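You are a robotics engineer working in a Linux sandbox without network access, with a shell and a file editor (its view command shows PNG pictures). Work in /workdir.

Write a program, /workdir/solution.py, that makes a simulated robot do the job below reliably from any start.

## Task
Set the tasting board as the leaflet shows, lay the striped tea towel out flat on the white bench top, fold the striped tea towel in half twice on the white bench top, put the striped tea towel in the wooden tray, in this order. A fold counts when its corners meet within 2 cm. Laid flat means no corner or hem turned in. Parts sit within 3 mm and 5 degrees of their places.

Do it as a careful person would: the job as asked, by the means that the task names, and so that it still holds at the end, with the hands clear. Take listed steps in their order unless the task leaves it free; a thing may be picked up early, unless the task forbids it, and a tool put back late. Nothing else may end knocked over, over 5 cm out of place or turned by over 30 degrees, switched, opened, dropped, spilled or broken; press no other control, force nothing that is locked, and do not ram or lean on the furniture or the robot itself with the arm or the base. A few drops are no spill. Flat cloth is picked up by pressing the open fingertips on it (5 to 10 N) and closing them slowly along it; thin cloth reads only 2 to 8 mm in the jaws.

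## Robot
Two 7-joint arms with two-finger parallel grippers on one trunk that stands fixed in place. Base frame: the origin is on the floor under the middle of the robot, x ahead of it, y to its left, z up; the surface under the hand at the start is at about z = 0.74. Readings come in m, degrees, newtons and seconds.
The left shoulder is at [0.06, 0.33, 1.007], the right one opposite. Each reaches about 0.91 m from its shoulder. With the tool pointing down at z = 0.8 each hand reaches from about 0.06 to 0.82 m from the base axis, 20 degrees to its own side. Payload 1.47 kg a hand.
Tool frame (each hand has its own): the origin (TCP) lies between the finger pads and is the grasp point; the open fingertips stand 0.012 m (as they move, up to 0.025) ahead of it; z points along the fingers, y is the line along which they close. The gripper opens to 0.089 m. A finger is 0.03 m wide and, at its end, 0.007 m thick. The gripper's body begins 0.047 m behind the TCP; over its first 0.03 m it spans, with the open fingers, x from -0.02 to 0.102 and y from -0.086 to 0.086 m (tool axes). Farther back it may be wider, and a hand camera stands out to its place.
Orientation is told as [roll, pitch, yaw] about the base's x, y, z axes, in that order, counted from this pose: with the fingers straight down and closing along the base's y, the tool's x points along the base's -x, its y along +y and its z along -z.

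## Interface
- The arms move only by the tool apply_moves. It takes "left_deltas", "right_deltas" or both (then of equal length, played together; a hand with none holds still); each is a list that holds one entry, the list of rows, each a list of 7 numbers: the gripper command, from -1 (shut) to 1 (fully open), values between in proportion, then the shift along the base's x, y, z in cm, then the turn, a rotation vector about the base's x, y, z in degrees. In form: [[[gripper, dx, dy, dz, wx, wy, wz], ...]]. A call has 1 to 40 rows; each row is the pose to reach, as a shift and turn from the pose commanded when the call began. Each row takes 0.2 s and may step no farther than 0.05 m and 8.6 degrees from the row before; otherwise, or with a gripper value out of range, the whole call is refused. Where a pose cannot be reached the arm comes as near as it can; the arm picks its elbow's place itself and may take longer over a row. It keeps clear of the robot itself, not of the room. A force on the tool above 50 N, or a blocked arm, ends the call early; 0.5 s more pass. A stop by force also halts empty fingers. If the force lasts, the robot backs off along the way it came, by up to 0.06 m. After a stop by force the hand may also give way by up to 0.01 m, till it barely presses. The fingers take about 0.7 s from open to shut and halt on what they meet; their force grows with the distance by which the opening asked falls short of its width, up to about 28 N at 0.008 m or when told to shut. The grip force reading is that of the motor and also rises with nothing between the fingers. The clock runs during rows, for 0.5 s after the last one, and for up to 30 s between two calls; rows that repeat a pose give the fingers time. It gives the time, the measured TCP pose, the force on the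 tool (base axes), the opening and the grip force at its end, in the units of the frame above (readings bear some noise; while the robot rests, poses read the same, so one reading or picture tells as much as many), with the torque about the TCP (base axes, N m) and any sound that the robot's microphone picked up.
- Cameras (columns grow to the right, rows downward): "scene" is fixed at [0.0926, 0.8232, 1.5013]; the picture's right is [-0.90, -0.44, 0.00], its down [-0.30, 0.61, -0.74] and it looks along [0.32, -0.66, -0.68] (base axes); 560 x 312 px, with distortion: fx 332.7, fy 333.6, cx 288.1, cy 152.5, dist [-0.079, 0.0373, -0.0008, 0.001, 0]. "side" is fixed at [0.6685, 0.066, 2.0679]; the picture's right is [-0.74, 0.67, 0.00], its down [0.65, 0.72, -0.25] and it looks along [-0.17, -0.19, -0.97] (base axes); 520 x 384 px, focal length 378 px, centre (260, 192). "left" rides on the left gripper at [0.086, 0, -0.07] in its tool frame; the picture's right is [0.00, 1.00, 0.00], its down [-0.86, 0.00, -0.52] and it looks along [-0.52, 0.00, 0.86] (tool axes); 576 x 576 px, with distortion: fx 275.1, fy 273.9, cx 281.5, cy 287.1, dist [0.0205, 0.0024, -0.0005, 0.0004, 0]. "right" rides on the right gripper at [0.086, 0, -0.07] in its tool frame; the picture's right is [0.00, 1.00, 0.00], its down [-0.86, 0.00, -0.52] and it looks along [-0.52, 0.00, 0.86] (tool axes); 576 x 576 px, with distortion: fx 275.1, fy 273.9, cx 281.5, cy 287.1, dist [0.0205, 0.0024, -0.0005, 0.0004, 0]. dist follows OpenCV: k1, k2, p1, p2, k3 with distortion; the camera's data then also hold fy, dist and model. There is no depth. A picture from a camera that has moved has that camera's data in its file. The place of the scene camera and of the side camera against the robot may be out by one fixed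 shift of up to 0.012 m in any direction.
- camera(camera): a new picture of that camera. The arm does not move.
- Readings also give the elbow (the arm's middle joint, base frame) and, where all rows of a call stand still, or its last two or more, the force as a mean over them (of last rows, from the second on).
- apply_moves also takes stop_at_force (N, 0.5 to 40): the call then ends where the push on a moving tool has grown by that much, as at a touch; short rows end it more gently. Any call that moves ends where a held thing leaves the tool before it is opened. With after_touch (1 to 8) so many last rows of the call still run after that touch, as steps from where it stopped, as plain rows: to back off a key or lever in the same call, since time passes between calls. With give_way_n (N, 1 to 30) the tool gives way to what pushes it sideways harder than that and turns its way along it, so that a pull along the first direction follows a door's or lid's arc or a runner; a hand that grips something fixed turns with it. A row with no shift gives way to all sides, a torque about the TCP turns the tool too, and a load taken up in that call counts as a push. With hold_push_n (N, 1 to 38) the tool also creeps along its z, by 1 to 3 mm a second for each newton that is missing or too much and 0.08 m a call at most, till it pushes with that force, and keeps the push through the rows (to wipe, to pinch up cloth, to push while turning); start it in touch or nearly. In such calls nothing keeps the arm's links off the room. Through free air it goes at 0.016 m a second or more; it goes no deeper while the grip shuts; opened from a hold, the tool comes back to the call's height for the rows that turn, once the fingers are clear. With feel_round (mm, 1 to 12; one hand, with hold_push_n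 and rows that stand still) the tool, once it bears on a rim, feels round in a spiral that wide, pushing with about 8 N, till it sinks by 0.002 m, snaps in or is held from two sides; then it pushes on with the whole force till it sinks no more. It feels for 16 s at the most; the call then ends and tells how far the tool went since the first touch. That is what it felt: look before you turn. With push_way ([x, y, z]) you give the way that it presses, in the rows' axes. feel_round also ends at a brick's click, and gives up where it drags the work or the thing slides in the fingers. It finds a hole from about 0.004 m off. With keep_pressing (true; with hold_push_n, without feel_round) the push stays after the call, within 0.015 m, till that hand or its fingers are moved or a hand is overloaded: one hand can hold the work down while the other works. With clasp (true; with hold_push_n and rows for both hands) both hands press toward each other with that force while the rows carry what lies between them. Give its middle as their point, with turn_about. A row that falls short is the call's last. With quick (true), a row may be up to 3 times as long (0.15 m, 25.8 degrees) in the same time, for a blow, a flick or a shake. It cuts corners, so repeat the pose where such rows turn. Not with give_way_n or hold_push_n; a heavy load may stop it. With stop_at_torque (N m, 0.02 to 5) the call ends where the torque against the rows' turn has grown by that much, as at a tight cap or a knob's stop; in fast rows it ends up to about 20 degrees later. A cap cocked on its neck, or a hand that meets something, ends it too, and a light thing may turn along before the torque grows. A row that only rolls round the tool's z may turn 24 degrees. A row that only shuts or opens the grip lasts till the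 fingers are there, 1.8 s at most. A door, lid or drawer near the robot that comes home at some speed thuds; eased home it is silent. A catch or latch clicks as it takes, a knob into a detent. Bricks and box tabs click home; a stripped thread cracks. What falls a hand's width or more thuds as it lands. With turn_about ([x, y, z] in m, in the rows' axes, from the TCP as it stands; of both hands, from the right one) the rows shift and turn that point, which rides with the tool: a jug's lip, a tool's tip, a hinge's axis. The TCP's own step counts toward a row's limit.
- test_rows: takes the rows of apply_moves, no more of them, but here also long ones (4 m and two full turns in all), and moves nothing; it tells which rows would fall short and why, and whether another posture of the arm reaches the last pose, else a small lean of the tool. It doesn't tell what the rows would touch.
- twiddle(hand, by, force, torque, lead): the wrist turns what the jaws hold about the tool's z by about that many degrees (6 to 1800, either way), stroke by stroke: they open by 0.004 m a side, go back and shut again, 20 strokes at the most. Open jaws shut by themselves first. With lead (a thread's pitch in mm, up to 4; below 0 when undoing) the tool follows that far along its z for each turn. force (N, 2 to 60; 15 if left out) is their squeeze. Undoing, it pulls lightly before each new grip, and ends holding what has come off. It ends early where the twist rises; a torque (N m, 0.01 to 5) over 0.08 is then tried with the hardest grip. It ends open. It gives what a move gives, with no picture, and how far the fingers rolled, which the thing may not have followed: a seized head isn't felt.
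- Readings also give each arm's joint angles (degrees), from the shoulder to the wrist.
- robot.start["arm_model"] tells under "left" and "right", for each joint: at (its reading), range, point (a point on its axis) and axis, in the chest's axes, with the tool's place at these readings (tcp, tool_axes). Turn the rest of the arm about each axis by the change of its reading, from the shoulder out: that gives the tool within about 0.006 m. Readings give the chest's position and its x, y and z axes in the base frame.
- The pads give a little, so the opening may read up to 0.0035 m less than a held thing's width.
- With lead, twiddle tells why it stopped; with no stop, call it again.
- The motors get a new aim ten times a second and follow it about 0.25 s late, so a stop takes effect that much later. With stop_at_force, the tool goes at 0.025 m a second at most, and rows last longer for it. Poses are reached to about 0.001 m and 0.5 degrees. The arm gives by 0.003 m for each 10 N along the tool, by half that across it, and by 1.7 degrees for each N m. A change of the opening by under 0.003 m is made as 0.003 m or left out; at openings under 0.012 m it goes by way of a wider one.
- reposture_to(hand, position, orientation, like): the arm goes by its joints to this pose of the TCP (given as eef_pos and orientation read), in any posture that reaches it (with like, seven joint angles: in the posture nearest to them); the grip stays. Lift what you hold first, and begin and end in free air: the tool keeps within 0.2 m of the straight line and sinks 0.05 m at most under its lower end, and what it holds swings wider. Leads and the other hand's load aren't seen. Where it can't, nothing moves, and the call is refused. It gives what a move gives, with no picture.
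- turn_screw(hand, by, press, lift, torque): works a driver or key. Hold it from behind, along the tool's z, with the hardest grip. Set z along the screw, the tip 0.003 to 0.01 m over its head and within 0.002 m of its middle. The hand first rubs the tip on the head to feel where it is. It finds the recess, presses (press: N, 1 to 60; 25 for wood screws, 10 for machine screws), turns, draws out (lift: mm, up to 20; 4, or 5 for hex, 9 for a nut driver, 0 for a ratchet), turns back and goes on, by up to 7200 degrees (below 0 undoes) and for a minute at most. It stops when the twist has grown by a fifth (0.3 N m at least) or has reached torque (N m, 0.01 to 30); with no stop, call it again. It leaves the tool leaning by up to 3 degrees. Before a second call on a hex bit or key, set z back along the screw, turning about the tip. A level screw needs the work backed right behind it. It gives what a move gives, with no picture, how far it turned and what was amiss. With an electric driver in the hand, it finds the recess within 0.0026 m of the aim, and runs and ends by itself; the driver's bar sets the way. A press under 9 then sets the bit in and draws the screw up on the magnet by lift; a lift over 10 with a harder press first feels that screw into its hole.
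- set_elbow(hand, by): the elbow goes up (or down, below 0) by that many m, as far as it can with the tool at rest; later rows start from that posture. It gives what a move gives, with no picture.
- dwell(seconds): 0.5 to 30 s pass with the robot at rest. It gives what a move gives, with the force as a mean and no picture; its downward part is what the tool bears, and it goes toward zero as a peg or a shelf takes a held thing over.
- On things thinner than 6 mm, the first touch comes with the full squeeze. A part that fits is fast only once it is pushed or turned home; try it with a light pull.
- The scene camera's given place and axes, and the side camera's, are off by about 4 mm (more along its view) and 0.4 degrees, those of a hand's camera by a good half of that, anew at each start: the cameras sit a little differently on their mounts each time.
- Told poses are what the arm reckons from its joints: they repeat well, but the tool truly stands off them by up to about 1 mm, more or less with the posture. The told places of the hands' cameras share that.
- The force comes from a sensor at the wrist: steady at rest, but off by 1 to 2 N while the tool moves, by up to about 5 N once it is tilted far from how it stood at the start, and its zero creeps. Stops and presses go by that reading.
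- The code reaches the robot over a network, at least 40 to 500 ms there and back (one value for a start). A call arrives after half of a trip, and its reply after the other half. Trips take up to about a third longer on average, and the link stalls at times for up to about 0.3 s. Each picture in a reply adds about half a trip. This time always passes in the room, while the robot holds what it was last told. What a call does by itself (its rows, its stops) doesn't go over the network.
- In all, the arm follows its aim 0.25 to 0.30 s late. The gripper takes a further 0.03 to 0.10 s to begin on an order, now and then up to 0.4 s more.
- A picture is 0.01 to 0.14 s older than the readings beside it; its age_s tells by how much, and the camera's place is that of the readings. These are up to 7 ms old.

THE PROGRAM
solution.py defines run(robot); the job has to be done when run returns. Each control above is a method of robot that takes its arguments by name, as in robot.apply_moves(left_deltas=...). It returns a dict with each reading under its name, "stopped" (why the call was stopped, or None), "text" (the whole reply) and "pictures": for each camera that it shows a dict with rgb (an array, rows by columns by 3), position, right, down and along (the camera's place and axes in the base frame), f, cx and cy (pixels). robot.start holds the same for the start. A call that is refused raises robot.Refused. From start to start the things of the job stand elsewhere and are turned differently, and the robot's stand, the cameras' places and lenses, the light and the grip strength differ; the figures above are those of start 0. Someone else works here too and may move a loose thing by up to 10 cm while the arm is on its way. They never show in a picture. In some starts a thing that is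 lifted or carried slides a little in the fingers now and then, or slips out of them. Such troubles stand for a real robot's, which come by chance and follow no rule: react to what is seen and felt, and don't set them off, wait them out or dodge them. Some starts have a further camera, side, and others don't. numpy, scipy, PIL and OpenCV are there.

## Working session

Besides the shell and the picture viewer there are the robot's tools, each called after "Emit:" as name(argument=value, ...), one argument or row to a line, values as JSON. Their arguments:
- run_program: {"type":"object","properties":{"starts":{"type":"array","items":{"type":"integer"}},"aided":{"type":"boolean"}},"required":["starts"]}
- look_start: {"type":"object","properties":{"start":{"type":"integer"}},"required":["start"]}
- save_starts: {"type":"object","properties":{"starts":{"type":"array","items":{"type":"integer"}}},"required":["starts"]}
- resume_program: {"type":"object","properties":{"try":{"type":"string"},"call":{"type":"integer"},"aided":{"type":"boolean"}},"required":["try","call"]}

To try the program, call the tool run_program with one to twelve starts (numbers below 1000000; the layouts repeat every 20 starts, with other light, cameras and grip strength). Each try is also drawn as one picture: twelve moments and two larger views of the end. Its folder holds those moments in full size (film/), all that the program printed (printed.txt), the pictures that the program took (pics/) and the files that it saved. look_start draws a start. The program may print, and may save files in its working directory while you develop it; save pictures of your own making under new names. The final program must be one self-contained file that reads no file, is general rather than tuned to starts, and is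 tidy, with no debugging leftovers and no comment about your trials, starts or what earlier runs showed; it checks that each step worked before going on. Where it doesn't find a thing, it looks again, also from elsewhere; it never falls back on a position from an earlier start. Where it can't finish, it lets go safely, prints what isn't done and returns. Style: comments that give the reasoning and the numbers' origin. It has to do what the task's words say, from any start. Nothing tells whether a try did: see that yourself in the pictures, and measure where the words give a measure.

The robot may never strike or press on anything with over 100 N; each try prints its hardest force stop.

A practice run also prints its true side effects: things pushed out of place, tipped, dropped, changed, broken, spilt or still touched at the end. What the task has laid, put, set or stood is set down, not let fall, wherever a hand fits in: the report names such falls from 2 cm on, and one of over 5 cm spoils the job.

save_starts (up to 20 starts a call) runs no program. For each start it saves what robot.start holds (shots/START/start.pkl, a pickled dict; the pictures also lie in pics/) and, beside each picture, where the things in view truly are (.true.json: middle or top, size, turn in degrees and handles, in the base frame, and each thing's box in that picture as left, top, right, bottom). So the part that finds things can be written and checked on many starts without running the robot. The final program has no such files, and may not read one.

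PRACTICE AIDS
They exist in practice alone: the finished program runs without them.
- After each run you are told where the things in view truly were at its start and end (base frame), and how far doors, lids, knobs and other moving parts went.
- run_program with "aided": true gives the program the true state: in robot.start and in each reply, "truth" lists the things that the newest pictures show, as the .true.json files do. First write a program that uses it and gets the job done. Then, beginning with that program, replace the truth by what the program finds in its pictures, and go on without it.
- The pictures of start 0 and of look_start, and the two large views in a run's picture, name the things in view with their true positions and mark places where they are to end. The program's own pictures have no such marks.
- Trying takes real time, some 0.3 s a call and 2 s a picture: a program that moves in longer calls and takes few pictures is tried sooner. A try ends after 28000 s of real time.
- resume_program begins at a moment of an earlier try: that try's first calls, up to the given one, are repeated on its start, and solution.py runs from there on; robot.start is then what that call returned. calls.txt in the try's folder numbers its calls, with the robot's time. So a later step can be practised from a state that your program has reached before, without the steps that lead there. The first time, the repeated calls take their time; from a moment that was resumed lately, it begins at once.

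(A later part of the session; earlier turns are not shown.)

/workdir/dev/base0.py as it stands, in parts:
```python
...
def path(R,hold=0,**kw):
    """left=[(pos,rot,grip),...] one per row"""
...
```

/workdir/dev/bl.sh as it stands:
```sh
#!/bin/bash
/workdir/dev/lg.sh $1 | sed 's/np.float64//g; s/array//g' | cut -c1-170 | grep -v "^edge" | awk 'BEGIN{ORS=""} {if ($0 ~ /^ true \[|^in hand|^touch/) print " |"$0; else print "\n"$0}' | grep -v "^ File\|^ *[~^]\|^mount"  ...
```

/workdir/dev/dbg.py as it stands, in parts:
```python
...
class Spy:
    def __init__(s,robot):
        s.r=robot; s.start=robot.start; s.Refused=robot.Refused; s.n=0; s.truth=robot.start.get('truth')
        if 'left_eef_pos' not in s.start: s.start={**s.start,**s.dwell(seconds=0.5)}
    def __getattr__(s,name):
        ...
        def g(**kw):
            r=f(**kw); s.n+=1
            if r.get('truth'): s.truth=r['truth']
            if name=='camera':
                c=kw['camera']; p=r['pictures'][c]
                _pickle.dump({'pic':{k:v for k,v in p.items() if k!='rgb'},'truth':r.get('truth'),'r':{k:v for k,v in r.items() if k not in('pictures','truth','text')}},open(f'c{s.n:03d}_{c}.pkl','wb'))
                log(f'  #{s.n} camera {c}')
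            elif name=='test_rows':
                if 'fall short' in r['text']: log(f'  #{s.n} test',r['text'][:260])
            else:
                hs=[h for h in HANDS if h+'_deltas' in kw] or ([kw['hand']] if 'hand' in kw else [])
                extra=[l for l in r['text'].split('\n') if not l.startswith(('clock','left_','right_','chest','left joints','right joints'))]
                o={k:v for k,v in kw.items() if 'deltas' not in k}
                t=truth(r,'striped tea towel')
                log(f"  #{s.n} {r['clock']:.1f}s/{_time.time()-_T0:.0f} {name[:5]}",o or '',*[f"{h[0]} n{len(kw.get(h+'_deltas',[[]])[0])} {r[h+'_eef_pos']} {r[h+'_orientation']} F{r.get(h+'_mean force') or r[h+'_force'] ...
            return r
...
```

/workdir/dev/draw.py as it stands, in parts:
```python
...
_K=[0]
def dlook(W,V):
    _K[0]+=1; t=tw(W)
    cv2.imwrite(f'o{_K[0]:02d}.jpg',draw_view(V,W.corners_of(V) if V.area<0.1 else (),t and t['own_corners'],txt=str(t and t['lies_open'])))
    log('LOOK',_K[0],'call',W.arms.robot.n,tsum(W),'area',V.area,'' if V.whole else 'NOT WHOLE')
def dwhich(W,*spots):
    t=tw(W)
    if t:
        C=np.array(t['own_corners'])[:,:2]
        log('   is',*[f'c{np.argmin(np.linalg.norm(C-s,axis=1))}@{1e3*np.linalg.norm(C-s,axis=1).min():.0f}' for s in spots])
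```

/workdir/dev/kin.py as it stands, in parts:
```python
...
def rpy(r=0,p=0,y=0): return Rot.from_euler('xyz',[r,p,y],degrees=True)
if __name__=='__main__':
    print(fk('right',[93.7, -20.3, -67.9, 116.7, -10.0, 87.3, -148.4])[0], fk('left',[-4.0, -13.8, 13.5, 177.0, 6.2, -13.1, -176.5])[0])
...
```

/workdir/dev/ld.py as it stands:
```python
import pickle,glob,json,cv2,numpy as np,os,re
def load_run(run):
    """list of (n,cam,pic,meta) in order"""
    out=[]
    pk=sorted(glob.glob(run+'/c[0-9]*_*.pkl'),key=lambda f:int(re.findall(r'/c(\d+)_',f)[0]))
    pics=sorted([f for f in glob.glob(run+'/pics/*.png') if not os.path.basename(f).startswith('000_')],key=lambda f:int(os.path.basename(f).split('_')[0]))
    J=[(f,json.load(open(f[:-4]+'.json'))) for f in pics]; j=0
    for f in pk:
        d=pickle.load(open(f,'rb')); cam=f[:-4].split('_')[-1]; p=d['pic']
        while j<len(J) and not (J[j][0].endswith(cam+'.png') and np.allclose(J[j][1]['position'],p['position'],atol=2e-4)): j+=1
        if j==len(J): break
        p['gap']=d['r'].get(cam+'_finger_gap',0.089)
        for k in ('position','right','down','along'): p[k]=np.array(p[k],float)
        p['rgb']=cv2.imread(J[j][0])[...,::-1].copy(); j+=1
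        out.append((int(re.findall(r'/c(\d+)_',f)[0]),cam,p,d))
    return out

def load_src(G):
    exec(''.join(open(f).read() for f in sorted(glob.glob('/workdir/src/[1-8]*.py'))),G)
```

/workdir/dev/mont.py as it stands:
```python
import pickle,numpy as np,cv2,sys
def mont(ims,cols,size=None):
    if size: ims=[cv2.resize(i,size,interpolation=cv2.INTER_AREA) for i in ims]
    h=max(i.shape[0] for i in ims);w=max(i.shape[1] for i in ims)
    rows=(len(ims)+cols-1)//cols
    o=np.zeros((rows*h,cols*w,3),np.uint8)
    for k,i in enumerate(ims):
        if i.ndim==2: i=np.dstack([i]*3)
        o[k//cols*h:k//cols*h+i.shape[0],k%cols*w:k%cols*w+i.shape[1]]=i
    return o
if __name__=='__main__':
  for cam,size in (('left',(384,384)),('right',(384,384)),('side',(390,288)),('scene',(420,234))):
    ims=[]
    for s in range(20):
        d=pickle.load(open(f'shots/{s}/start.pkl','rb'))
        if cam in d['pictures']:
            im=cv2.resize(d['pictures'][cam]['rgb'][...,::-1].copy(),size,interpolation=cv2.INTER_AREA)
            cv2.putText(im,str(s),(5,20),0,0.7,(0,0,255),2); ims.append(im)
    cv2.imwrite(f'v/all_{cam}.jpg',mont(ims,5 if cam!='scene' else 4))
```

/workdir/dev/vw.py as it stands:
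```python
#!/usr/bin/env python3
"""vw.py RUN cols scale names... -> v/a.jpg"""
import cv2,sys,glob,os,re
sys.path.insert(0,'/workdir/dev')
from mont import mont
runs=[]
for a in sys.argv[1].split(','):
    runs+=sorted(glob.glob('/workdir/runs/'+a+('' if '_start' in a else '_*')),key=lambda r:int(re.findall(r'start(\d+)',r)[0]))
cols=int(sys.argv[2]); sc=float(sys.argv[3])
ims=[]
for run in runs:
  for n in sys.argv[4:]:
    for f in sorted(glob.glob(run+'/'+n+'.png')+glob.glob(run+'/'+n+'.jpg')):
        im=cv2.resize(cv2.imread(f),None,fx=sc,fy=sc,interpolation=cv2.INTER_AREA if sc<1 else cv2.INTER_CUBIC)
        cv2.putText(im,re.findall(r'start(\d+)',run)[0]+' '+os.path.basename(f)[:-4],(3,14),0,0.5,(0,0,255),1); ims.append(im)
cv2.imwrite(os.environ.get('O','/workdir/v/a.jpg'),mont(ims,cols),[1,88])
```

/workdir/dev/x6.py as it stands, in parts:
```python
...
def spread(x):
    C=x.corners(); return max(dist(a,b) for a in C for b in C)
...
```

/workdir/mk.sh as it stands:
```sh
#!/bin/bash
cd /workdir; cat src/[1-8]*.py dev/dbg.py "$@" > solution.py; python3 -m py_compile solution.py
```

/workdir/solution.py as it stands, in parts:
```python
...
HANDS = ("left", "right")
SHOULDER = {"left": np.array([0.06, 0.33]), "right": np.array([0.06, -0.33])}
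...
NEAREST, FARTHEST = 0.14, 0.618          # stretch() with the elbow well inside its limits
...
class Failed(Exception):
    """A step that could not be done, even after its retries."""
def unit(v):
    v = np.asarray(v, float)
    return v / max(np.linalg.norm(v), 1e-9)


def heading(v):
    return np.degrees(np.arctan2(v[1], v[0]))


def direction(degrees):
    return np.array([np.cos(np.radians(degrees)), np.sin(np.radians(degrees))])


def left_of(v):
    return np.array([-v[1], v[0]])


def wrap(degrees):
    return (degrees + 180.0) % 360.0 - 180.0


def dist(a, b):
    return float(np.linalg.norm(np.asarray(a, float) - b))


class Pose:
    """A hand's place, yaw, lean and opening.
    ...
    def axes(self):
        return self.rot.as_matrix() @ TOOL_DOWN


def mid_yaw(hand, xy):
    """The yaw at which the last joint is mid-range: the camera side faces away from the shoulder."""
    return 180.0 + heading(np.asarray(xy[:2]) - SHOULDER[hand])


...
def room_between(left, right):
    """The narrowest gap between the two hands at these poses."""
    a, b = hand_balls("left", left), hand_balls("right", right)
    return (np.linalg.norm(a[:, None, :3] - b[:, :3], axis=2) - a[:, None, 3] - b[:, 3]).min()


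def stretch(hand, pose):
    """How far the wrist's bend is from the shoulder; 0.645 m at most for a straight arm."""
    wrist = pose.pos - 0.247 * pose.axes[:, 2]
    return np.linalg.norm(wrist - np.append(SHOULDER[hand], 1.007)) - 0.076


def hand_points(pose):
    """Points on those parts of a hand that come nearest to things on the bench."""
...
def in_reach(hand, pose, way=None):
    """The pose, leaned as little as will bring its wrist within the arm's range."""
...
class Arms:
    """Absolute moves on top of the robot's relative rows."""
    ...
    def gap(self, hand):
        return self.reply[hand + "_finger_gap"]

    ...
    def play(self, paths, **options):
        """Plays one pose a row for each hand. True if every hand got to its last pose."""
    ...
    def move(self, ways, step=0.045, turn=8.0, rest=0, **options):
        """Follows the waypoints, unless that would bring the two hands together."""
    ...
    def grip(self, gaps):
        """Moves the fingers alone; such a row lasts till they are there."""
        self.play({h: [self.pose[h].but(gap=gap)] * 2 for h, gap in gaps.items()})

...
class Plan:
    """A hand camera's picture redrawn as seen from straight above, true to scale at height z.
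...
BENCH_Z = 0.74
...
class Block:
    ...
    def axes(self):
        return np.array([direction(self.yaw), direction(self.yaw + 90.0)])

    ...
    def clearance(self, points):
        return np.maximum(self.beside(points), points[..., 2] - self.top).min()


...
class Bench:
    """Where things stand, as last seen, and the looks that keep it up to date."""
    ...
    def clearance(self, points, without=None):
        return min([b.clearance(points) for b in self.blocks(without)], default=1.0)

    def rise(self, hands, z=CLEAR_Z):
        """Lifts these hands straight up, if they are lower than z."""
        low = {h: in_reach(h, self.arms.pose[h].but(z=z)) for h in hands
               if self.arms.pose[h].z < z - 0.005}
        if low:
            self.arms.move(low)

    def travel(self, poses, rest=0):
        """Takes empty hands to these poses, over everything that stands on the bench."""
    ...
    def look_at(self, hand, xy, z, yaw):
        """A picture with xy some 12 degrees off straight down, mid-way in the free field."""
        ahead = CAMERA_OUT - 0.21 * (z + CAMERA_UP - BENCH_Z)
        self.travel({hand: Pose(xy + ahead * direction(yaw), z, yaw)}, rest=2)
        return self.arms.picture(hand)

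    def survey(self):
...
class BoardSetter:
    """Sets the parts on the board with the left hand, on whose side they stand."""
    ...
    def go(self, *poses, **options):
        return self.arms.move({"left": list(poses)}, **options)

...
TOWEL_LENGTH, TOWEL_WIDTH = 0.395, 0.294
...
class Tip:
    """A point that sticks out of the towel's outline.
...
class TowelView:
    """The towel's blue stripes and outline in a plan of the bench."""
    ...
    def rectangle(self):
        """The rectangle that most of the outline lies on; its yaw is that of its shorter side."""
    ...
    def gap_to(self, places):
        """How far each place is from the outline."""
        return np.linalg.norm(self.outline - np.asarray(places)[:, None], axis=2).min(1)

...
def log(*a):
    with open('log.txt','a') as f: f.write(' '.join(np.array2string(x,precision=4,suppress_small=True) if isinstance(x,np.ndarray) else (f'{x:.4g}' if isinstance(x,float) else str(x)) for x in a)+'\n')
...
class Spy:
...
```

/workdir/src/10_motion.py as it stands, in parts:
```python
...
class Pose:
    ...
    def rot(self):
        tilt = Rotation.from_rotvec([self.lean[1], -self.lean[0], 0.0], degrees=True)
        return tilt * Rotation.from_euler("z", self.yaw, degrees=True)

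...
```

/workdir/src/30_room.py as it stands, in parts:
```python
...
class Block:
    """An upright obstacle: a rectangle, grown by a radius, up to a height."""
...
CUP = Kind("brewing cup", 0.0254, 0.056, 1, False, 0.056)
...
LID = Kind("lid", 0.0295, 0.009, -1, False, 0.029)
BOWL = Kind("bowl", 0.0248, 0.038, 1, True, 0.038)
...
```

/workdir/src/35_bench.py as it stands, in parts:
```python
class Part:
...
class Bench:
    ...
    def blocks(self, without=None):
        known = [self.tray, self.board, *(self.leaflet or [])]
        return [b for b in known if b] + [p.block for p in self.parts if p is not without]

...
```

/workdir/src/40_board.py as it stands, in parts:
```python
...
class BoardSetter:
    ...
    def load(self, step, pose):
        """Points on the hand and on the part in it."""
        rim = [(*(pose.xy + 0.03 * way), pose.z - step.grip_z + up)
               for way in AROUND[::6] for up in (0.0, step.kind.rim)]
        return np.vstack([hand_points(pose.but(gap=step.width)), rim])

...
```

```bash
cd /workdir; cat > src/60_cloth.py <<'E'


# ---------------------------------------------------------------------------- holding cloth

TOUCH_Z = 0.7665      # the TCP's height with nearly shut fingertips on a layer of cloth
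HANG_Z = 1.18         # the towel's length hangs free from here
HOLDING = 0.0013      # empty jaws read less, a doubled layer 0.002 or more
OTHER = {"left": "right", "right": "left"}
PARKED = {"left": Pose((0.33, 0.55), 1.02, 200), "right": Pose((0.36, -0.6), 1.02, 160)}


class Slipped(Exception):
    """The cloth is not in every hand that should have it."""


class Line:
    """Two hands on a line, with their fingers closing across it.

    The heading points from the right hand to the left; flips: each hand's yaw against it.
    """

    def __init__(self, middle, heading, span, flips):
        self.middle, self.heading, self.span, self.flips = np.array(middle), heading, span, flips

    @classmethod
    def through(cls, poses):
        left, right = poses["left"].xy, poses["right"].xy
        way = wrap(heading(left - right) - 90.0) + 90.0
        return cls((left + right) / 2, way, dist(left, right),
                   {h: 180.0 * (poses[h].yaw - way > 90.0) for h in HANDS})

    def but(self, **changes):
        return Line(**{**vars(self), **changes})

    def holding(self, z):
        """Shut hands, leaned as little as reach and the room between them call for."""
        way = direction(self.heading)
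        for splay in range(0, 31, 5):
            poses = {}
            for hand, side in zip(HANDS, (1, -1)):
                xy = self.middle + side * self.span / 2 * way
                lean = splay * unit(0.7 * unit(xy - SHOULDER[hand]) - side * way)
                poses[hand] = in_reach(hand, Pose(xy, z, self.heading + self.flips[hand], lean, 0.0))
            if room_between(*poses.values()) > 0.012:
                break
        return poses


def turns_freely(hand, pose):
    return abs(pose.yaw - mid_yaw(hand, pose.xy)) < 162


class ClothHands:
    """Pinching, lifting and laying cloth."""

    def __init__(self, bench):
        self.bench, self.arms = bench, bench.arms

    @property
    def holders(self):
        return [h for h in HANDS if self.arms.pose[h].gap == 0.0 and self.arms.gap(h) >= HOLDING]

    def pinch_choices(self, hand, spot, along, gap, turns=(0,)):
        """The poses that can pinch a spot with the ridge running along, each with its cost.

        The hand may pitch, but not roll: that would lift one finger off the cloth.
        """
        choices = []
        for turn in turns:
            for yaw in (along + turn, along + turn + 180.0):
                for pitch in (0, 7, -7, 14, -14, 21, -21, 28, -28):
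                    pose = Pose(spot(yaw) if callable(spot) else spot, TOUCH_Z + 0.0002 * abs(pitch),
                                yaw, pitch * direction(yaw), gap)
                    if (turns_freely(hand, pose) and NEAREST < stretch(hand, pose) < FARTHEST + 0.012
                            and pose.xy[0] > self.bench.edge + 0.012
                            and self.bench.clearance(hand_points(pose)) > 0.003):
                        camera_inward = (direction(yaw)[1] > 0) == (hand == "left")
                        choices.append((abs(pitch) + 0.4 * abs(turn) + 3 * camera_inward, pose))
        return sorted(choices, key=lambda c: c[0])

    def plan(self, choices, then=()):
        """The cheapest poses that leave room between the hands; None if there are none.

        then: the middles and headings that the hands' line has to take afterwards.
        """
        both = [choices.get(h, [(0.0, self.arms.pose[h])])[:30] for h in HANDS]
        for _, left, right in sorted(((a + b, l, r) for a, l in both[0] for b, r in both[1]),
                                     key=lambda plan: plan[0]):
            if room_between(left, right) > 0.015:
                line = Line.through({"left": left, "right": right})
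                later = [line.but(middle=m, heading=h).holding(0.95) for m, h in then]
                if all(room_between(*p.values()) > 0.005 and all(map(turns_freely, HANDS, p.values()))
                       for p in later):
                    return {h: p for h, p in zip(HANDS, (left, right)) if h in choices}
        return None

    def approach(self, poses):
        """Each hand turns to its yaw while it is still well apart from the other one."""
        goals = {**self.arms.pose, **poses}
        for hand in sorted(poses, reverse=True):
            away = 0.06 * unit(goals[hand].xy - goals[OTHER[hand]].xy)
            self.bench.travel({hand: poses[hand].but(xy=poses[hand].xy + away, z=0.9)})
        self.arms.move({h: [p.but(z=0.85), p.but(z=p.z + 0.012)] for h, p in poses.items()},
                       step=0.025, rest=1)

    def pinch(self, poses, push=7):
        """Presses the open fingertips on the cloth and shuts them slowly along it."""
        self.approach(poses)
        for _ in range(3):
            # The fingers are only told a row at a time if the rows differ in place, too.
            shares = (1, 1, 1, 1, 0.85, 0.7, 0.55, 0.4, 0.25, 0, 0, 0)
            self.arms.play({h: [self.arms.pose[h].but(gap=poses[h].gap * share,
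                                                      xy=self.arms.pose[h].xy + (0.0002 * (k % 2) * (k > 3), 0))
                                for k, share in enumerate(shares)] for h in poses}, hold_push_n=push)
            log('pinched',*[self.arms.gap(h) for h in poses])
            poses = {h: p.but(gap=p.gap + 0.008) for h, p in poses.items() if h not in self.holders}
            if not poses:
                return
            self.arms.move({h: p.but(z=p.z + 0.012, gap=0.0) for h, p in poses.items()})
            self.arms.grip({h: p.gap for h, p in poses.items()})
        raise Slipped

    def follow(self, stations, step=0.03, rest=0, **options):
        """Takes the holding hands through these poses; raises Slipped if one is empty then."""
        self.arms.move({h: [s[h] for s in stations] for h in stations[0]}, step, 7.0, rest, **options)
        if any(h not in self.holders for h in stations[0]):
            log('SLIPPED',*[self.arms.gap(h) for h in stations[0]])
            raise Slipped

    def raised(self, hands, by):
        return {h: in_reach(h, self.arms.pose[h].but(z=self.arms.pose[h].z + by)) for h in hands}

    def release(self, hands, gap=0.045):
        self.arms.grip({h: gap for h in hands})
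        self.arms.move(self.raised(hands, 0.04), step=0.02)

    def park(self, hand):
        """Takes an empty hand out of the other one's way and view."""
        pose = self.arms.pose[hand]
        if dist(pose.xy, PARKED[hand].xy) > 0.01:
            away = 0.07 * unit(pose.xy - self.arms.pose[OTHER[hand]].xy)
            self.bench.travel({hand: pose.but(xy=pose.xy + away, z=max(pose.z, 0.92))})
            self.bench.travel({hand: PARKED[hand]})
E
cat > src/70_towel.py <<'E'


# ---------------------------------------------------------------------------- laying the towel out

class TowelWork:
    def __init__(self, bench):
        self.bench, self.arms, self.hands = bench, bench.arms, ClothHands(bench)
        # The towel has room only with its length along x, in the lane between tray and board.
        # Places on the bench count from the lane's near right corner.
        self.origin = np.array([bench.edge + 0.018, bench.tray.corners[:, 1].max()])
        width = bench.board.corners[:, 1].min() - self.origin[1]
        self.middle = min(width / 2, 0.175)
        self.lane = self.origin + (TOWEL_LENGTH / 2, self.middle)
        self.has_corner = {}   # for each hand that holds, in the order of taking hold

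    def see(self, hand, middle, z=1.14, yaw=180):
        pic = self.bench.look_at(hand, middle - 0.03 * direction(yaw), z, yaw)
        return TowelView(Plan(pic, BENCH_Z + 0.002, middle, 0.4))

    def look(self):
        """The whole towel from above, wherever it is."""
        self.bench.rise(HANDS)
        self.hands.park("left")
        middle, z, view = self.lane, 1.14, None
        for aside in ((-0.1, 0.25), (0.0, -0.3), (-0.15, 0.0), (0.0, 0.0)):
            seen = self.see("right", middle, z)
            view = seen if seen.found else view
            if seen.found and seen.whole:
                break
            middle, z = seen.centre if seen.found else self.lane + aside, 1.17
        if view is None:
            raise Failed("the towel was not found")
        dlook(self,view)
        return view

    def spread_out(self):
        for _ in range(PAR.get('rounds',12)):
            view = self.look()
            faults = self.faults(view)
            log('faults',faults)
            if faults is not None and faults.max() < PAR.get('flat',0.009):
                return
            try:
                if faults is None or not self.lay_again(view, faults):
                    self.unfurl(view)
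            except Slipped:
                pass
            self.put_down()
        raise Failed("the towel does not lie flat")

    def faults(self, view):
        """How far the near corners, the far ones and the hems are drawn in; None if it isn't spread."""
        shape = view.rectangle()
        if view.area < 0.8 * TOWEL_LENGTH * TOWEL_WIDTH or abs(shape.axes[1, 0]) < 0.85:
            return None
        short = np.maximum((TOWEL_WIDTH, TOWEL_LENGTH) - shape.size, 0.0)
        corners = shape.corners
        hems = view.gap_to(np.linspace(corners, np.roll(corners, 1, 0), 9)[1:-1].reshape(-1, 2))
        corners = view.gap_to(corners[np.argsort(corners[:, 0])])
        return np.array([corners[:2].max(), corners[2:].max(), hems.max(), *short])

    def lay_again(self, view, faults):
        """Takes the near hem of a spread towel and lays it anew."""
        shape = view.rectangle()
        along = shape.axes[1] * np.sign(shape.axes[1, 0])
        corners = sorted(sorted(shape.corners, key=lambda c: c[0])[:2], key=lambda c: -c[1])
        choices = {}
        for hand, corner, across in zip(HANDS, corners, (-left_of(along), left_of(along))):
            # A corner that is turned in is taken where the cloth now ends.
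            tip = view.outline[np.argmin((view.outline - corner) @ (along + across))]
            corner = corner if dist(tip, corner) < 0.006 else tip
            choices[hand] = self.hands.pinch_choices(
                hand, corner + PAR['depth'] * along + PAR['side'] * across, heading(along) + 90.0, PAR['gap'])
        poses = self.hands.plan(choices, [(self.lane, 90.0)])
        if poses:
            self.hands.pinch(poses)
            line = self.draw_taut()
            self.lay_toward(line) if faults[0] < 0.012 else self.lay_away(line)
        return bool(poses)

    def unfurl(self, view):
        """Goes hand over hand from corner to corner, till the hands have a short hem.

        What hangs lowest from any spot is a corner, and from a corner it is the opposite one.
        Held by that diagonal and laid down, the towel shows its other two corners.
        """
        self.has_corner = {}
        self.take_first(view)
        for _ in range(5):
            if len(self.hands.holders) == 1 and not self.trail(self.hands.holders[0]):
                return
            line = self.draw_taut()
            if line.span > 0.42:
                self.has_corner = dict.fromkeys(self.has_corner, True)
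                if not self.lay_diagonal(line):
                    return
                line = self.draw_taut()
            if 0.21 < line.span < 0.295 and all(self.has_corner.values()):
                return self.lay_away(line)
            first = next(iter(self.has_corner))
            self.hands.follow([line.but(middle=self.lane, span=min(line.span, 0.2)).holding(HANG_Z + 0.03)], 0.04)
            self.arms.grip({first: 0.045})
            del self.has_corner[first]
            self.hands.park(first)

    def tip_choices(self, hand, tip, along, turns):
        def spot(yaw):
            # Both fingertips have to bear on the cloth, or it slides away under the outer one.
            closing = direction(yaw + 90.0)
            return tip.xy + 0.022 * tip.inward + 0.008 * (tip.inward @ closing) * closing

        return self.hands.pinch_choices(hand, spot, along, 0.038, turns)

    def take(self, tips, along, turns=(0, 20, -20, 40, -40)):
        """Pinches a tip with each of these hands. False if they cannot get at them."""
        poses = self.hands.plan({h: self.tip_choices(h, t, along, turns) for h, t in tips.items()})
        if poses:
            log('take',*[f'{h[0]} {100*t.match:.0f}' for h,t in tips.items()]); dwhich(self,*[t.xy for t in tips.values()])
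            self.hands.pinch(poses)
            self.has_corner.update({h: t.is_corner for h, t in tips.items()})
        return bool(poses)

    def take_first(self, view):
        """Takes a short hem's corners or a diagonal's, if they show; else the likeliest corner."""
        tips = sorted(view.tips(), key=lambda t: -t.match - 2 * dist(t.xy, view.centre))
        pairs = [(a, b) for a in tips for b in tips if a.xy[1] > b.xy[1] + 0.1]
        hems = [(a, b) for a, b in pairs if a.is_corner and b.is_corner and 0.25 < dist(a.xy, b.xy) < 0.305]
        for a, b in hems + [(a, b) for a, b in pairs if dist(a.xy, b.xy) > 0.45]:
            if self.take({"left": a, "right": b}, heading(a.xy - b.xy)):
                return
        for tip in tips + [Tip(view.centre, np.zeros(2), 0.0)]:
            for hand in sorted(HANDS, key=lambda h: dist(tip.xy, SHOULDER[h]) - 0.12 * (h == "left")):
                self.hands.park(OTHER[hand])
                if self.take({hand: tip}, heading(tip.inward) % 180.0, (0, 30, -30, 60, -60, 90)):
                    return
        raise Failed("the hands cannot get at the towel")

    def take_second(self, hand, middle):
        """Looks at what trails from the other hand and takes the most telling tip. True if it has."""
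        held = self.arms.pose[OTHER[hand]].xy
        view = self.see(hand, middle)
        dlook(self,view)

        def worth(tip):
            apart = dist(tip.xy, held)
            hem = self.has_corner[OTHER[hand]] and tip.match > 0.55 and 0.22 < apart < 0.305
            return apart + 0.08 * tip.match + hem * tip.match

        tips = [t for t in view.tips() if dist(t.xy, held) > 0.17] if view.found else []
        for tip in sorted(tips, key=worth, reverse=True)[:3]:
            tip.is_corner = tip.match > 0.55
            way = tip.xy - held if hand == "left" else held - tip.xy
            if self.take({hand: tip}, wrap(heading(way) - 90.0) + 90.0):
                return True
        return False

    def trail(self, hand):
        """Hangs the towel from this hand and draws it out for the other hand to take its end."""
        # The longest free stretch of the bench runs from behind the tray to before the board.
        start, end = self.origin + {"left": [(0.25, 0.12), (-0.01, 0.5)], "right": [(0.09, 0.29), (0.41, -0.04)]}[hand]
        pose = self.arms.pose[hand]
        yaw = 125.0 if pose.yaw < 215.0 or hand == "left" else 305.0
        stations = [{hand: in_reach(hand, pose.but(z=max(pose.z, 0.95)))}]
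        stations += [{hand: in_reach(hand, Pose(start + t * (end - start), z, yaw, gap=0.0))}
                     for t, z in ((0.0, 1.27), (0.12, 1.21), (1.0, 0.87))]
        self.hands.follow(stations[:2], step=0.04, rest=4)
        self.hands.follow(stations[2:], step=0.04)
        return self.take_second(OTHER[hand], start + 0.2 * (end - start))

    def draw_taut(self):
        """Lifts the towel with both hands and draws it taut between them. Gives their line."""
        line = Line.through(self.arms.pose)
        held = line.but(middle=self.origin + (0.1, self.middle), heading=90.0, span=max(line.span - 0.01, 0.18))
        halfway = line.but(middle=(line.middle + held.middle) / 2, heading=(line.heading + 90.0) / 2,
                           span=line.span - 0.01)
        self.hands.follow([self.hands.raised(HANDS, 0.04)], step=0.02)
        self.hands.follow([halfway.holding(1.03), held.holding(HANG_Z)], step=0.035, rest=2)
        self.hands.follow([held.but(span=0.49).holding(HANG_Z)], stop_at_force=2.5)
        log('span',Line.through(self.arms.pose).span)
        return held.but(span=Line.through(self.arms.pose).span - 0.003)

    def lay(self, line, y, track):
        """Lays the hanging towel down. track: the hands' x in the lane and height over the bench."""
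        stations = [line.but(middle=self.origin + (x, y)).holding(TOUCH_Z + up) for x, up in track]
        self.hands.follow(stations[:1], step=0.03, rest=4)
        self.hands.follow(stations[1:])

    def lay_diagonal(self, line):
        """Lays down the two triangles, 0.235 deep, that hang from a diagonal; takes a tip of one."""
        # The right hand stops above the tray's rim, so that the left tip stays clear of the board.
        self.lay(line, 0.19, [(0.29, 0.26), (0.21, 0.2), (0.02, 0.04)])
        self.hands.release(["right"])
        del self.has_corner["right"]
        return self.take_second("right", self.origin + (0.2, 0.17))

    def lay_away(self, line):
        """Draws the free hem up over the bench's edge, which smooths it; it stays within reach."""
        start = max(-0.045, 0.19 - self.origin[0])
        self.lay(line, self.middle, [(start, 0.415), (start, 0.345), (0.108, 0.255), (0.338, 0.035), (0.378, 0.008)])
        self.hands.release(HANDS)

    def lay_toward(self, line):
        """Lays the free hem down at the far end and draws it along a little, which straightens it."""
        d=PAR['drag']; log('toward',PAR)
        self.lay(line, self.middle, [(0.42 + d, 0.385), (0.33, 0.325), (0.055, 0.035), (0.018, 0.003)])
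        if PAR['rel']=='press':
            P=dict(self.arms.pose)
            self.arms.play({h:[p]*3+[p.but(gap=g,xy=p.xy-[g/2,0]) for g in (0.013,0.019,0.025,0.031,0.037,0.037)] for h,p in P.items()},hold_push_n=3)
            self.arms.move(self.hands.raised(HANDS,0.04),step=0.02)
        else:
            self.hands.release(HANDS)

    def put_down(self):
        """Lowers what the hands still hold over the lane and lets go."""
        holders = self.hands.holders
        if len(holders) == 2:
            self.arms.grip({holders.pop(): 0.045})
        for hand in holders:
            self.bench.rise([OTHER[hand]])
            self.hands.park(OTHER[hand])
            pose = self.arms.pose[hand]
            xy = np.clip(pose.xy, self.lane - (0.1, 0.05), self.lane + (0.1, 0.05))
            self.arms.move({hand: [in_reach(hand, Pose(xy, z, pose.yaw, gap=0.0))
                                   for z in (max(pose.z, 0.87), 0.8)]}, step=0.03)
            self.hands.release([hand])
E
cat > dev/f1.py <<'E'
PAR={}
def run(robot):
    S=Spy(robot); A=Arms(S); B=Bench(A)
    rng=np.random.default_rng(int(1e4*(A.pose['left'].xy.sum()+A.pose['right'].z)))
    PAR.update(depth=0.021,side=0.016,gap=0.036,rel=str(rng.choice(['plain','press'])),drag=0.04,rounds=5); log(PAR)
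    try:
        B.survey(); BoardSetter(B).run()
        W=TowelWork(B); log('TOWEL call',S.n,'origin',W.origin,'mid',W.middle)
        _pickle.dump((B.tray.__dict__,B.board.__dict__,B.edge,[b.__dict__ for b in B.leaflet],[(p.kind.name,p.xy,p.foot_z) for p in B.parts],A.mount),open('bench.pkl','wb'))
        W.spread_out()
    except Exception as e:
        import traceback; log(traceback.format_exc())
E
sed -i 's/W.corners_of(V) if V.area<0.1 else ()/V.tips() if V.found and V.area<0.1 else ()/; s/^def dlook(W,V):/def dlook(W,V):\n    if not V.found: return log("LOOK nothing")/' dev/draw.py
./mk.sh dev/draw.py dev/f1.py; cat dev/lay.py; python3 -m pyflakes solution.py 2>&1 | head
```

```text
import json,glob,numpy as np,pickle
for s in range(20):
    T={}
    for f in glob.glob(f'shots/{s}/pics/*.true.json')+glob.glob(f'shots/{s}/*.true.json'):
        d=json.load(open(f)); d=d if isinstance(d,list) else d.get('things',d)
        for t in d: T.setdefault(t['name'],t)
    b=T['white bench top']['top']; bd=T['tasting board']; m=np.array(bd['centre']); a=np.radians(bd['yaw'])
    R=np.array([[np.cos(a),-np.sin(a)],[np.sin(a),np.cos(a)]]); C=m[:2]+np.array([[.075,.074],[.075,-.074],[-.075,-.074],[-.075,.074]])@R.T
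    k=C[:,1].argmin(); e=b[0]-0.34
    lf=T.get('leaflet')
    print(s,'e %.3f by %.2f'%(e,b[1]),'board-e %.3f board-by %.3f'%(m[0]-e,m[1]-b[1]),'nearest corner x-e %.3f y-by %.3f'%(C[k,0]-e,C[k,1]-b[1]), 'leaf', np.round(np.array(lf['centre'][:2])-[e,b[1]],3) if lf else None, lf and lf['size'], lf and lf['yaw'])
python3.13: No module named pyflakes
```

```bash
cd /workdir; cat > dev/mock.py <<'E'
import sys,traceback; sys.path.insert(0,'/workdir/dev')
from ld import *
G={'log':lambda *a:None,'dlook':lambda *a:None,'dwhich':lambda *a:None,'near':lambda *a:None,'PAR':dict(depth=0.021,side=0.016,gap=0.036,rel='press',drag=0.04,rounds=4)}
load_src(G); globals().update({k:v for k,v in G.items() if k[0]!='_'})
class Mock:
    def __init__(s,pics,rng):
        s.pics,s.rng=pics,rng; s.A=None; s.n=0
        s.P={'left':Pose((0.5,0.2),0.85,130),'right':Pose((0.43,-0.42),1.08,270)}; s.start=s.rep(None)
    def rep(s,stopped):
        r={'stopped':stopped,'text':''}
        for h,p in s.P.items():
            r[h+'_eef_pos']=list(p.pos); r[h+'_orientation']=list(p.rot.as_euler('xyz',degrees=True)); r[h+'_force']=[0,0,0]
            r[h+'_finger_gap']=p.gap if p.gap>0 else s.rng.choice([0.0025,0.0],p=[.985,.015]); r[h+'_joint angles']=[0]*6+[(p.yaw-mid_yaw(h,p.xy))*(1 if h=='left' else -1)]
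        return r
    def camera(s,camera): return {'pictures':{camera:s.pics[s.rng.integers(len(s.pics))]}}
    def apply_moves(s,**kw):
        s.n+=1; k=-1; stopped=None
        for h in s.paths:
            R=np.array([[0]*7]+kw[h+'_deltas'][0]); rot=Rotation.from_rotvec(R[:,4:],degrees=True)
            if np.linalg.norm(np.diff(R[:,1:4],axis=0),axis=1).max()>5 or np.degrees((rot[1:]*rot[:-1].inv()).magnitude().max())>8.6: raise RuntimeError('refused')
        if 'stop_at_force' in kw and len(s.paths)==2:
            want=s.rng.choice([0.26,0.26,0.35,0.46]); sp=[dist(a.xy,b.xy) for a,b in zip(*s.paths.values())]; k=int(np.argmin(np.abs(np.array(sp)-want))); stopped='f'
        for h,p in s.paths.items():
            s.P[h]=p[k]
            for q in p[:k if k>0 else None]:
                if abs(q.yaw-mid_yaw(h,q.xy))>172: s.warn('yaw '+h)
                if stretch(h,q)>0.645: s.warn('far '+h)
                if stretch(h,q)<0.11: s.warn('near '+h)
            if s.B.clearance(np.vstack([hand_points(q) for q in p]))<0: s.warn('hit '+h)
        return s.rep(stopped)
    def warn(s,w):
        f=[x.name for x in traceback.extract_stack() if x.filename=='<string>']; W[(w,'/'.join(f[1:4]))]=W.get((w,'/'.join(f[1:4])),0)+1
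W={}
def make(run,rng,pics):
    M=Mock(pics,rng); A=Arms(M); B=Bench(A); M.B=B
    rows=A._rows
    def spy(paths): M.paths=paths; return rows(paths)
    A._rows=spy
    tray,board,B.edge,leaf,parts,A.mount=pickle.load(open(run+'/bench.pkl','rb'))
    blk=lambda d:Block(d['xy'],d['top'],d['size'],d['yaw'],d['radius'])
    B.tray,B.board,B.leaflet=blk(tray),blk(board),[blk(d) for d in leaf]
    B.parts=[Part({k.name:k for k in (CUP,LID,BOWL)}[n],xy,z) for n,xy,z in parts]
    return B
if __name__=='__main__':
  for run in sorted(glob.glob('runs/'+sys.argv[1]+'*')):
    if not os.path.exists(run+'/bench.pkl'): continue
    pics=[p for n,c,p,d in load_run(run) if c=='right'][1:]
    for seed in range(int(sys.argv[2])):
        B=make(run,np.random.default_rng(seed),pics)
        try: eval(sys.argv[3] if len(sys.argv)>3 else 'TowelWork(B).spread_out()')
        except Failed as e:
            if 'lie flat' not in str(e): print(run,seed,e,'/'.join(x.name for x in traceback.extract_tb(e.__traceback__)[1:]))
        except Exception: print(run,seed,traceback.format_exc()[-900:])
  print(W)
E
time python3 dev/mock.py 025 3
```

```text
{('hit left', 'spread_out/unfurl/lay_away'): 14, ('hit right', 'spread_out/unfurl/take_first'): 1, ('hit right', 'spread_out/unfurl/draw_taut'): 1, ('yaw left', 'spread_out/unfurl/draw_taut'): 1, ('hit left', 'spread_out/unfurl/take_first'): 3}
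real	1m6.617s
user	1m4.593s
sys	0m2.088s
```

```bash
cd /workdir; python3 - <<'E'
s=open('src/60_cloth.py').read()
a=s.index("    def pinch_choices"); b=s.index("    def plan(")
s=s[:a]+'''    def pinch_choices(self, hand, spot, along, gap, turns):
        """The poses that can pinch a spot, their yaws turned so against along, each with its cost.

        The hand may pitch, but not roll: that would lift one finger off the cloth.
        """
        choices = []
        for rank, yaw in enumerate(along + np.array(turns)):
            for pitch in (0, 7, -7, 14, -14, 21, -21, 28, -28):
                pose = Pose(spot(yaw) if callable(spot) else spot, TOUCH_Z + 0.0002 * abs(pitch),
                            yaw, pitch * direction(yaw), gap)
                if (turns_freely(hand, pose) and NEAREST < stretch(hand, pose) < FARTHEST + 0.012
                        and pose.xy[0] > self.bench.edge + 0.012
                        and self.bench.clearance(hand_points(pose)) > 0.003):
                    choices.append((abs(pitch) + 4 * rank, pose))
        return sorted(choices, key=lambda c: c[0])

'''+s[b:]
open('src/60_cloth.py','w').write(s)
s=open('src/70_towel.py').read()
s=s.replace("heading(along) + 90.0, PAR['gap'])","heading(along) + 90.0, PAR['gap'], (0,))")
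s=s.replace('''    def take(self, tips, along, turns=(0, 20, -20, 40, -40)):
        """Pinches a tip with each of these hands. False if they cannot get at them."""
        poses = self.hands.plan({h: self.tip_choices(h, t, along, turns) for h, t in tips.items()})
''','''    def take(self, tips, along, turns=None):
        """Pinches a tip with each of these hands. False if they cannot get at them."""
        # With its camera turned outward, the left hand could not pass the board.
        usual = {"left": (0, 20, -20, 40, -40), "right": (0, 180, 20, -20, 200, 160, 40, -40, 220, 140)}
        poses = self.hands.plan({h: self.tip_choices(h, t, along, turns or usual[h]) for h, t in tips.items()})
''')
s=s.replace("heading(tip.inward) % 180.0, (0, 30, -30, 60, -60, 90)):","heading(tip.inward) % 180.0, (0, 180, 45, 135, -45, 90, 225)):")
open('src/70_towel.py','w').write(s)
s=open('dev/mock.py').read()
s=s.replace("s.warn('hit '+h)","s.warn('hit '+h+str(np.argmin([b.clearance(np.vstack([hand_points(q) for q in p])) for b in s.B.blocks()])))").replace("f[1:4]","f[2:6]")
open('dev/mock.py','w').write(s)
E
time python3 dev/mock.py 025 3
```

```text
{('hit left2', 'unfurl/lay_away/release/grip'): 7, ('hit left2', 'unfurl/lay_away/release/move'): 7, ('hit right0', 'unfurl/take_first/take/pinch'): 1, ('hit right0', 'unfurl/draw_taut/follow/move'): 1, ('hit left4', 'unfurl/take_first/take/pinch'): 3}
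real	1m5.795s
user	1m3.922s
sys	0m2.272s
```

```bash
cd /workdir; python3 dev/lay.py | cut -c1-150; python3 - <<'E'
import pickle,glob,numpy as np,re
for r in sorted(glob.glob('runs/025*')):
    tray,board,edge,leaf,parts,m=pickle.load(open(r+'/bench.pkl','rb'))
    print(r,'front-edge',round(leaf[0]['xy'][0]-0.15-edge,3),'right - tray left',round(leaf[0]['xy'][1]-0.25-tray['xy'][1]-0.14,3))
E
python3 dev/vw.py 025_start3 2 1.0 o09 'film/*1[12]*'; ls runs/025_start3/film
```

```text
0 e 0.206 by -0.16 board-e 0.295 board-by 0.233 nearest corner x-e 0.260 y-by 0.134 leaf [0.537 0.302] [0.42, 0.193, 0.265] -90.0
1 e 0.206 by -0.16 board-e 0.299 board-by 0.292 nearest corner x-e 0.298 y-by 0.187 leaf [0.536 0.289] [0.42, 0.193, 0.265] -88.0
2 e 0.256 by -0.06 board-e 0.268 board-by 0.278 nearest corner x-e 0.226 y-by 0.181 leaf [0.525 0.326] [0.42, 0.193, 0.265] -91.0
3 e 0.256 by -0.16 board-e 0.327 board-by 0.272 nearest corner x-e 0.401 y-by 0.197 leaf [0.543 0.316] [0.42, 0.193, 0.265] -95.0
4 e 0.206 by -0.21 board-e 0.306 board-by 0.203 nearest corner x-e 0.380 y-by 0.128 leaf [0.523 0.221] [0.42, 0.193, 0.265] -91.0
5 e 0.356 by -0.06 board-e 0.295 board-by 0.316 nearest corner x-e 0.325 y-by 0.215 leaf None None None
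6 e 0.356 by -0.11 board-e 0.278 board-by 0.264 nearest corner x-e 0.286 y-by 0.159 leaf None None None
7 e 0.206 by -0.16 board-e 0.326 board-by 0.271 nearest corner x-e 0.286 y-by 0.174 leaf [0.554 0.296] [0.42, 0.193, 0.265] -89.0
8 e 0.306 by -0.11 board-e 0.218 board-by 0.228 nearest corner x-e 0.168 y-by 0.136 leaf [0.534 0.368] [0.42, 0.193, 0.265] -93.0
9 e 0.356 by -0.11 board-e 0.313 board-by 0.234 nearest corner x-e 0.239 y-by 0.159 leaf None None None
10 e 0.206 by -0.11 board-e 0.301 board-by 0.240 nearest corner x-e 0.293 y-by 0.135 leaf [0.575 0.321] [0.42, 0.193, 0.265] -90.0
11 e 0.206 by -0.16 board-e 0.270 board-by 0.235 nearest corner x-e 0.312 y-by 0.138 leaf [0.565 0.272] [0.42, 0.193, 0.265] -92.0
12 e 0.206 by -0.16 board-e 0.270 board-by 0.382 nearest corner x-e 0.201 y-by 0.302 leaf [0.567 0.309] [0.42, 0.193, 0.265] -90.0
13 e 0.356 by -0.01 board-e 0.275 board-by 0.209 nearest corner x-e 0.343 y-by 0.129 leaf None None None
14 e 0.306 by -0.11 board-e 0.268 board-by 0.230 nearest corner x-e 0.238 y-by 0.129 leaf None None None
15 e 0.306 by -0.06 board-e 0.304 board-by 0.247 nearest corner x-e 0.338 y-by 0.147 leaf [0.563 0.291] [0.42, 0.193, 0.265] -92.0
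16 e 0.356 by -0.11 board-e 0.308 board-by 0.300 nearest corner x-e 0.377 y-by 0.220 leaf None None None
17 e 0.306 by -0.06 board-e 0.285 board-by 0.223 nearest corner x-e 0.273 y-by 0.118 leaf [0.552 0.319] [0.42, 0.193, 0.265] -89.0
18 e 0.206 by -0.06 board-e 0.297 board-by 0.287 nearest corner x-e 0.294 y-by 0.182 leaf [0.548 0.231] [0.42, 0.193, 0.265] -92.0
19 e 0.306 by -0.16 board-e 0.309 board-by 0.238 nearest corner x-e 0.373 y-by 0.155 leaf None None None
runs/025_start1 front-edge 0.428 right - tray left 0.272
runs/025_start2 front-edge 0.417 right - tray left 0.324
runs/025_start3 front-edge 0.421 right - tray left 0.305
runs/025_start9 front-edge 0.454 right - tray left 0.214
00_0s.png
01_26s.png
02_50s.png
03_79s.png
04_104s.png
05_135s.png
06_163s.png
07_209s.png
08_263s.png
09_328s.png
10_415s.png
11_511s.png
```

View /workdir/v/a.jpg

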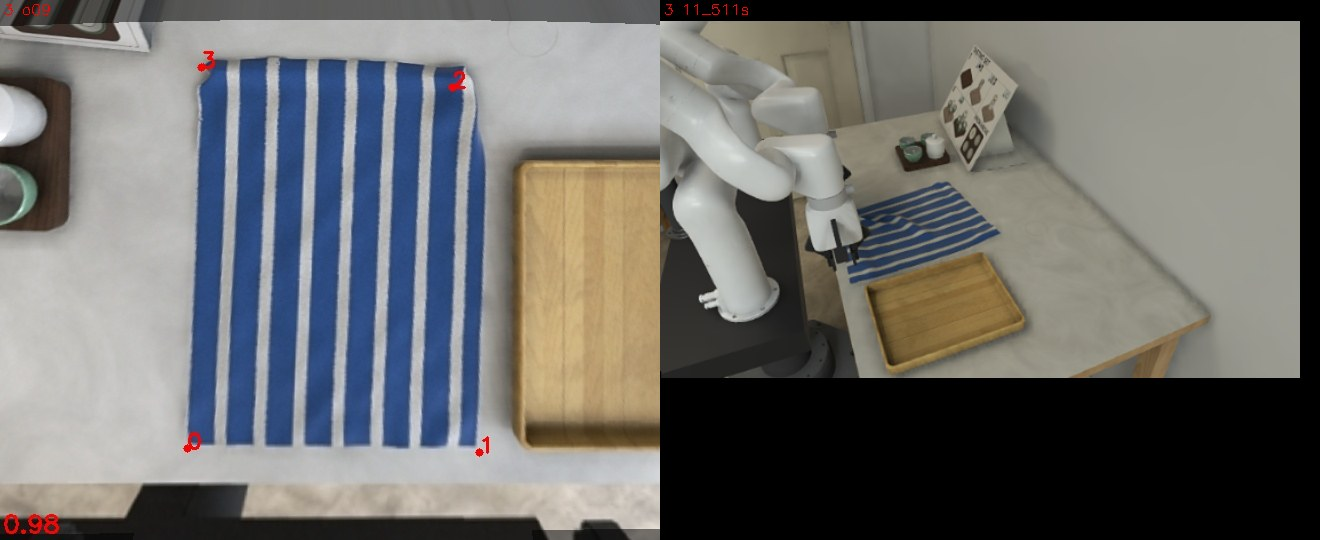

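```bash
cd /workdir; ./mk.sh dev/draw.py dev/f1.py
```

```text
(no output)
```

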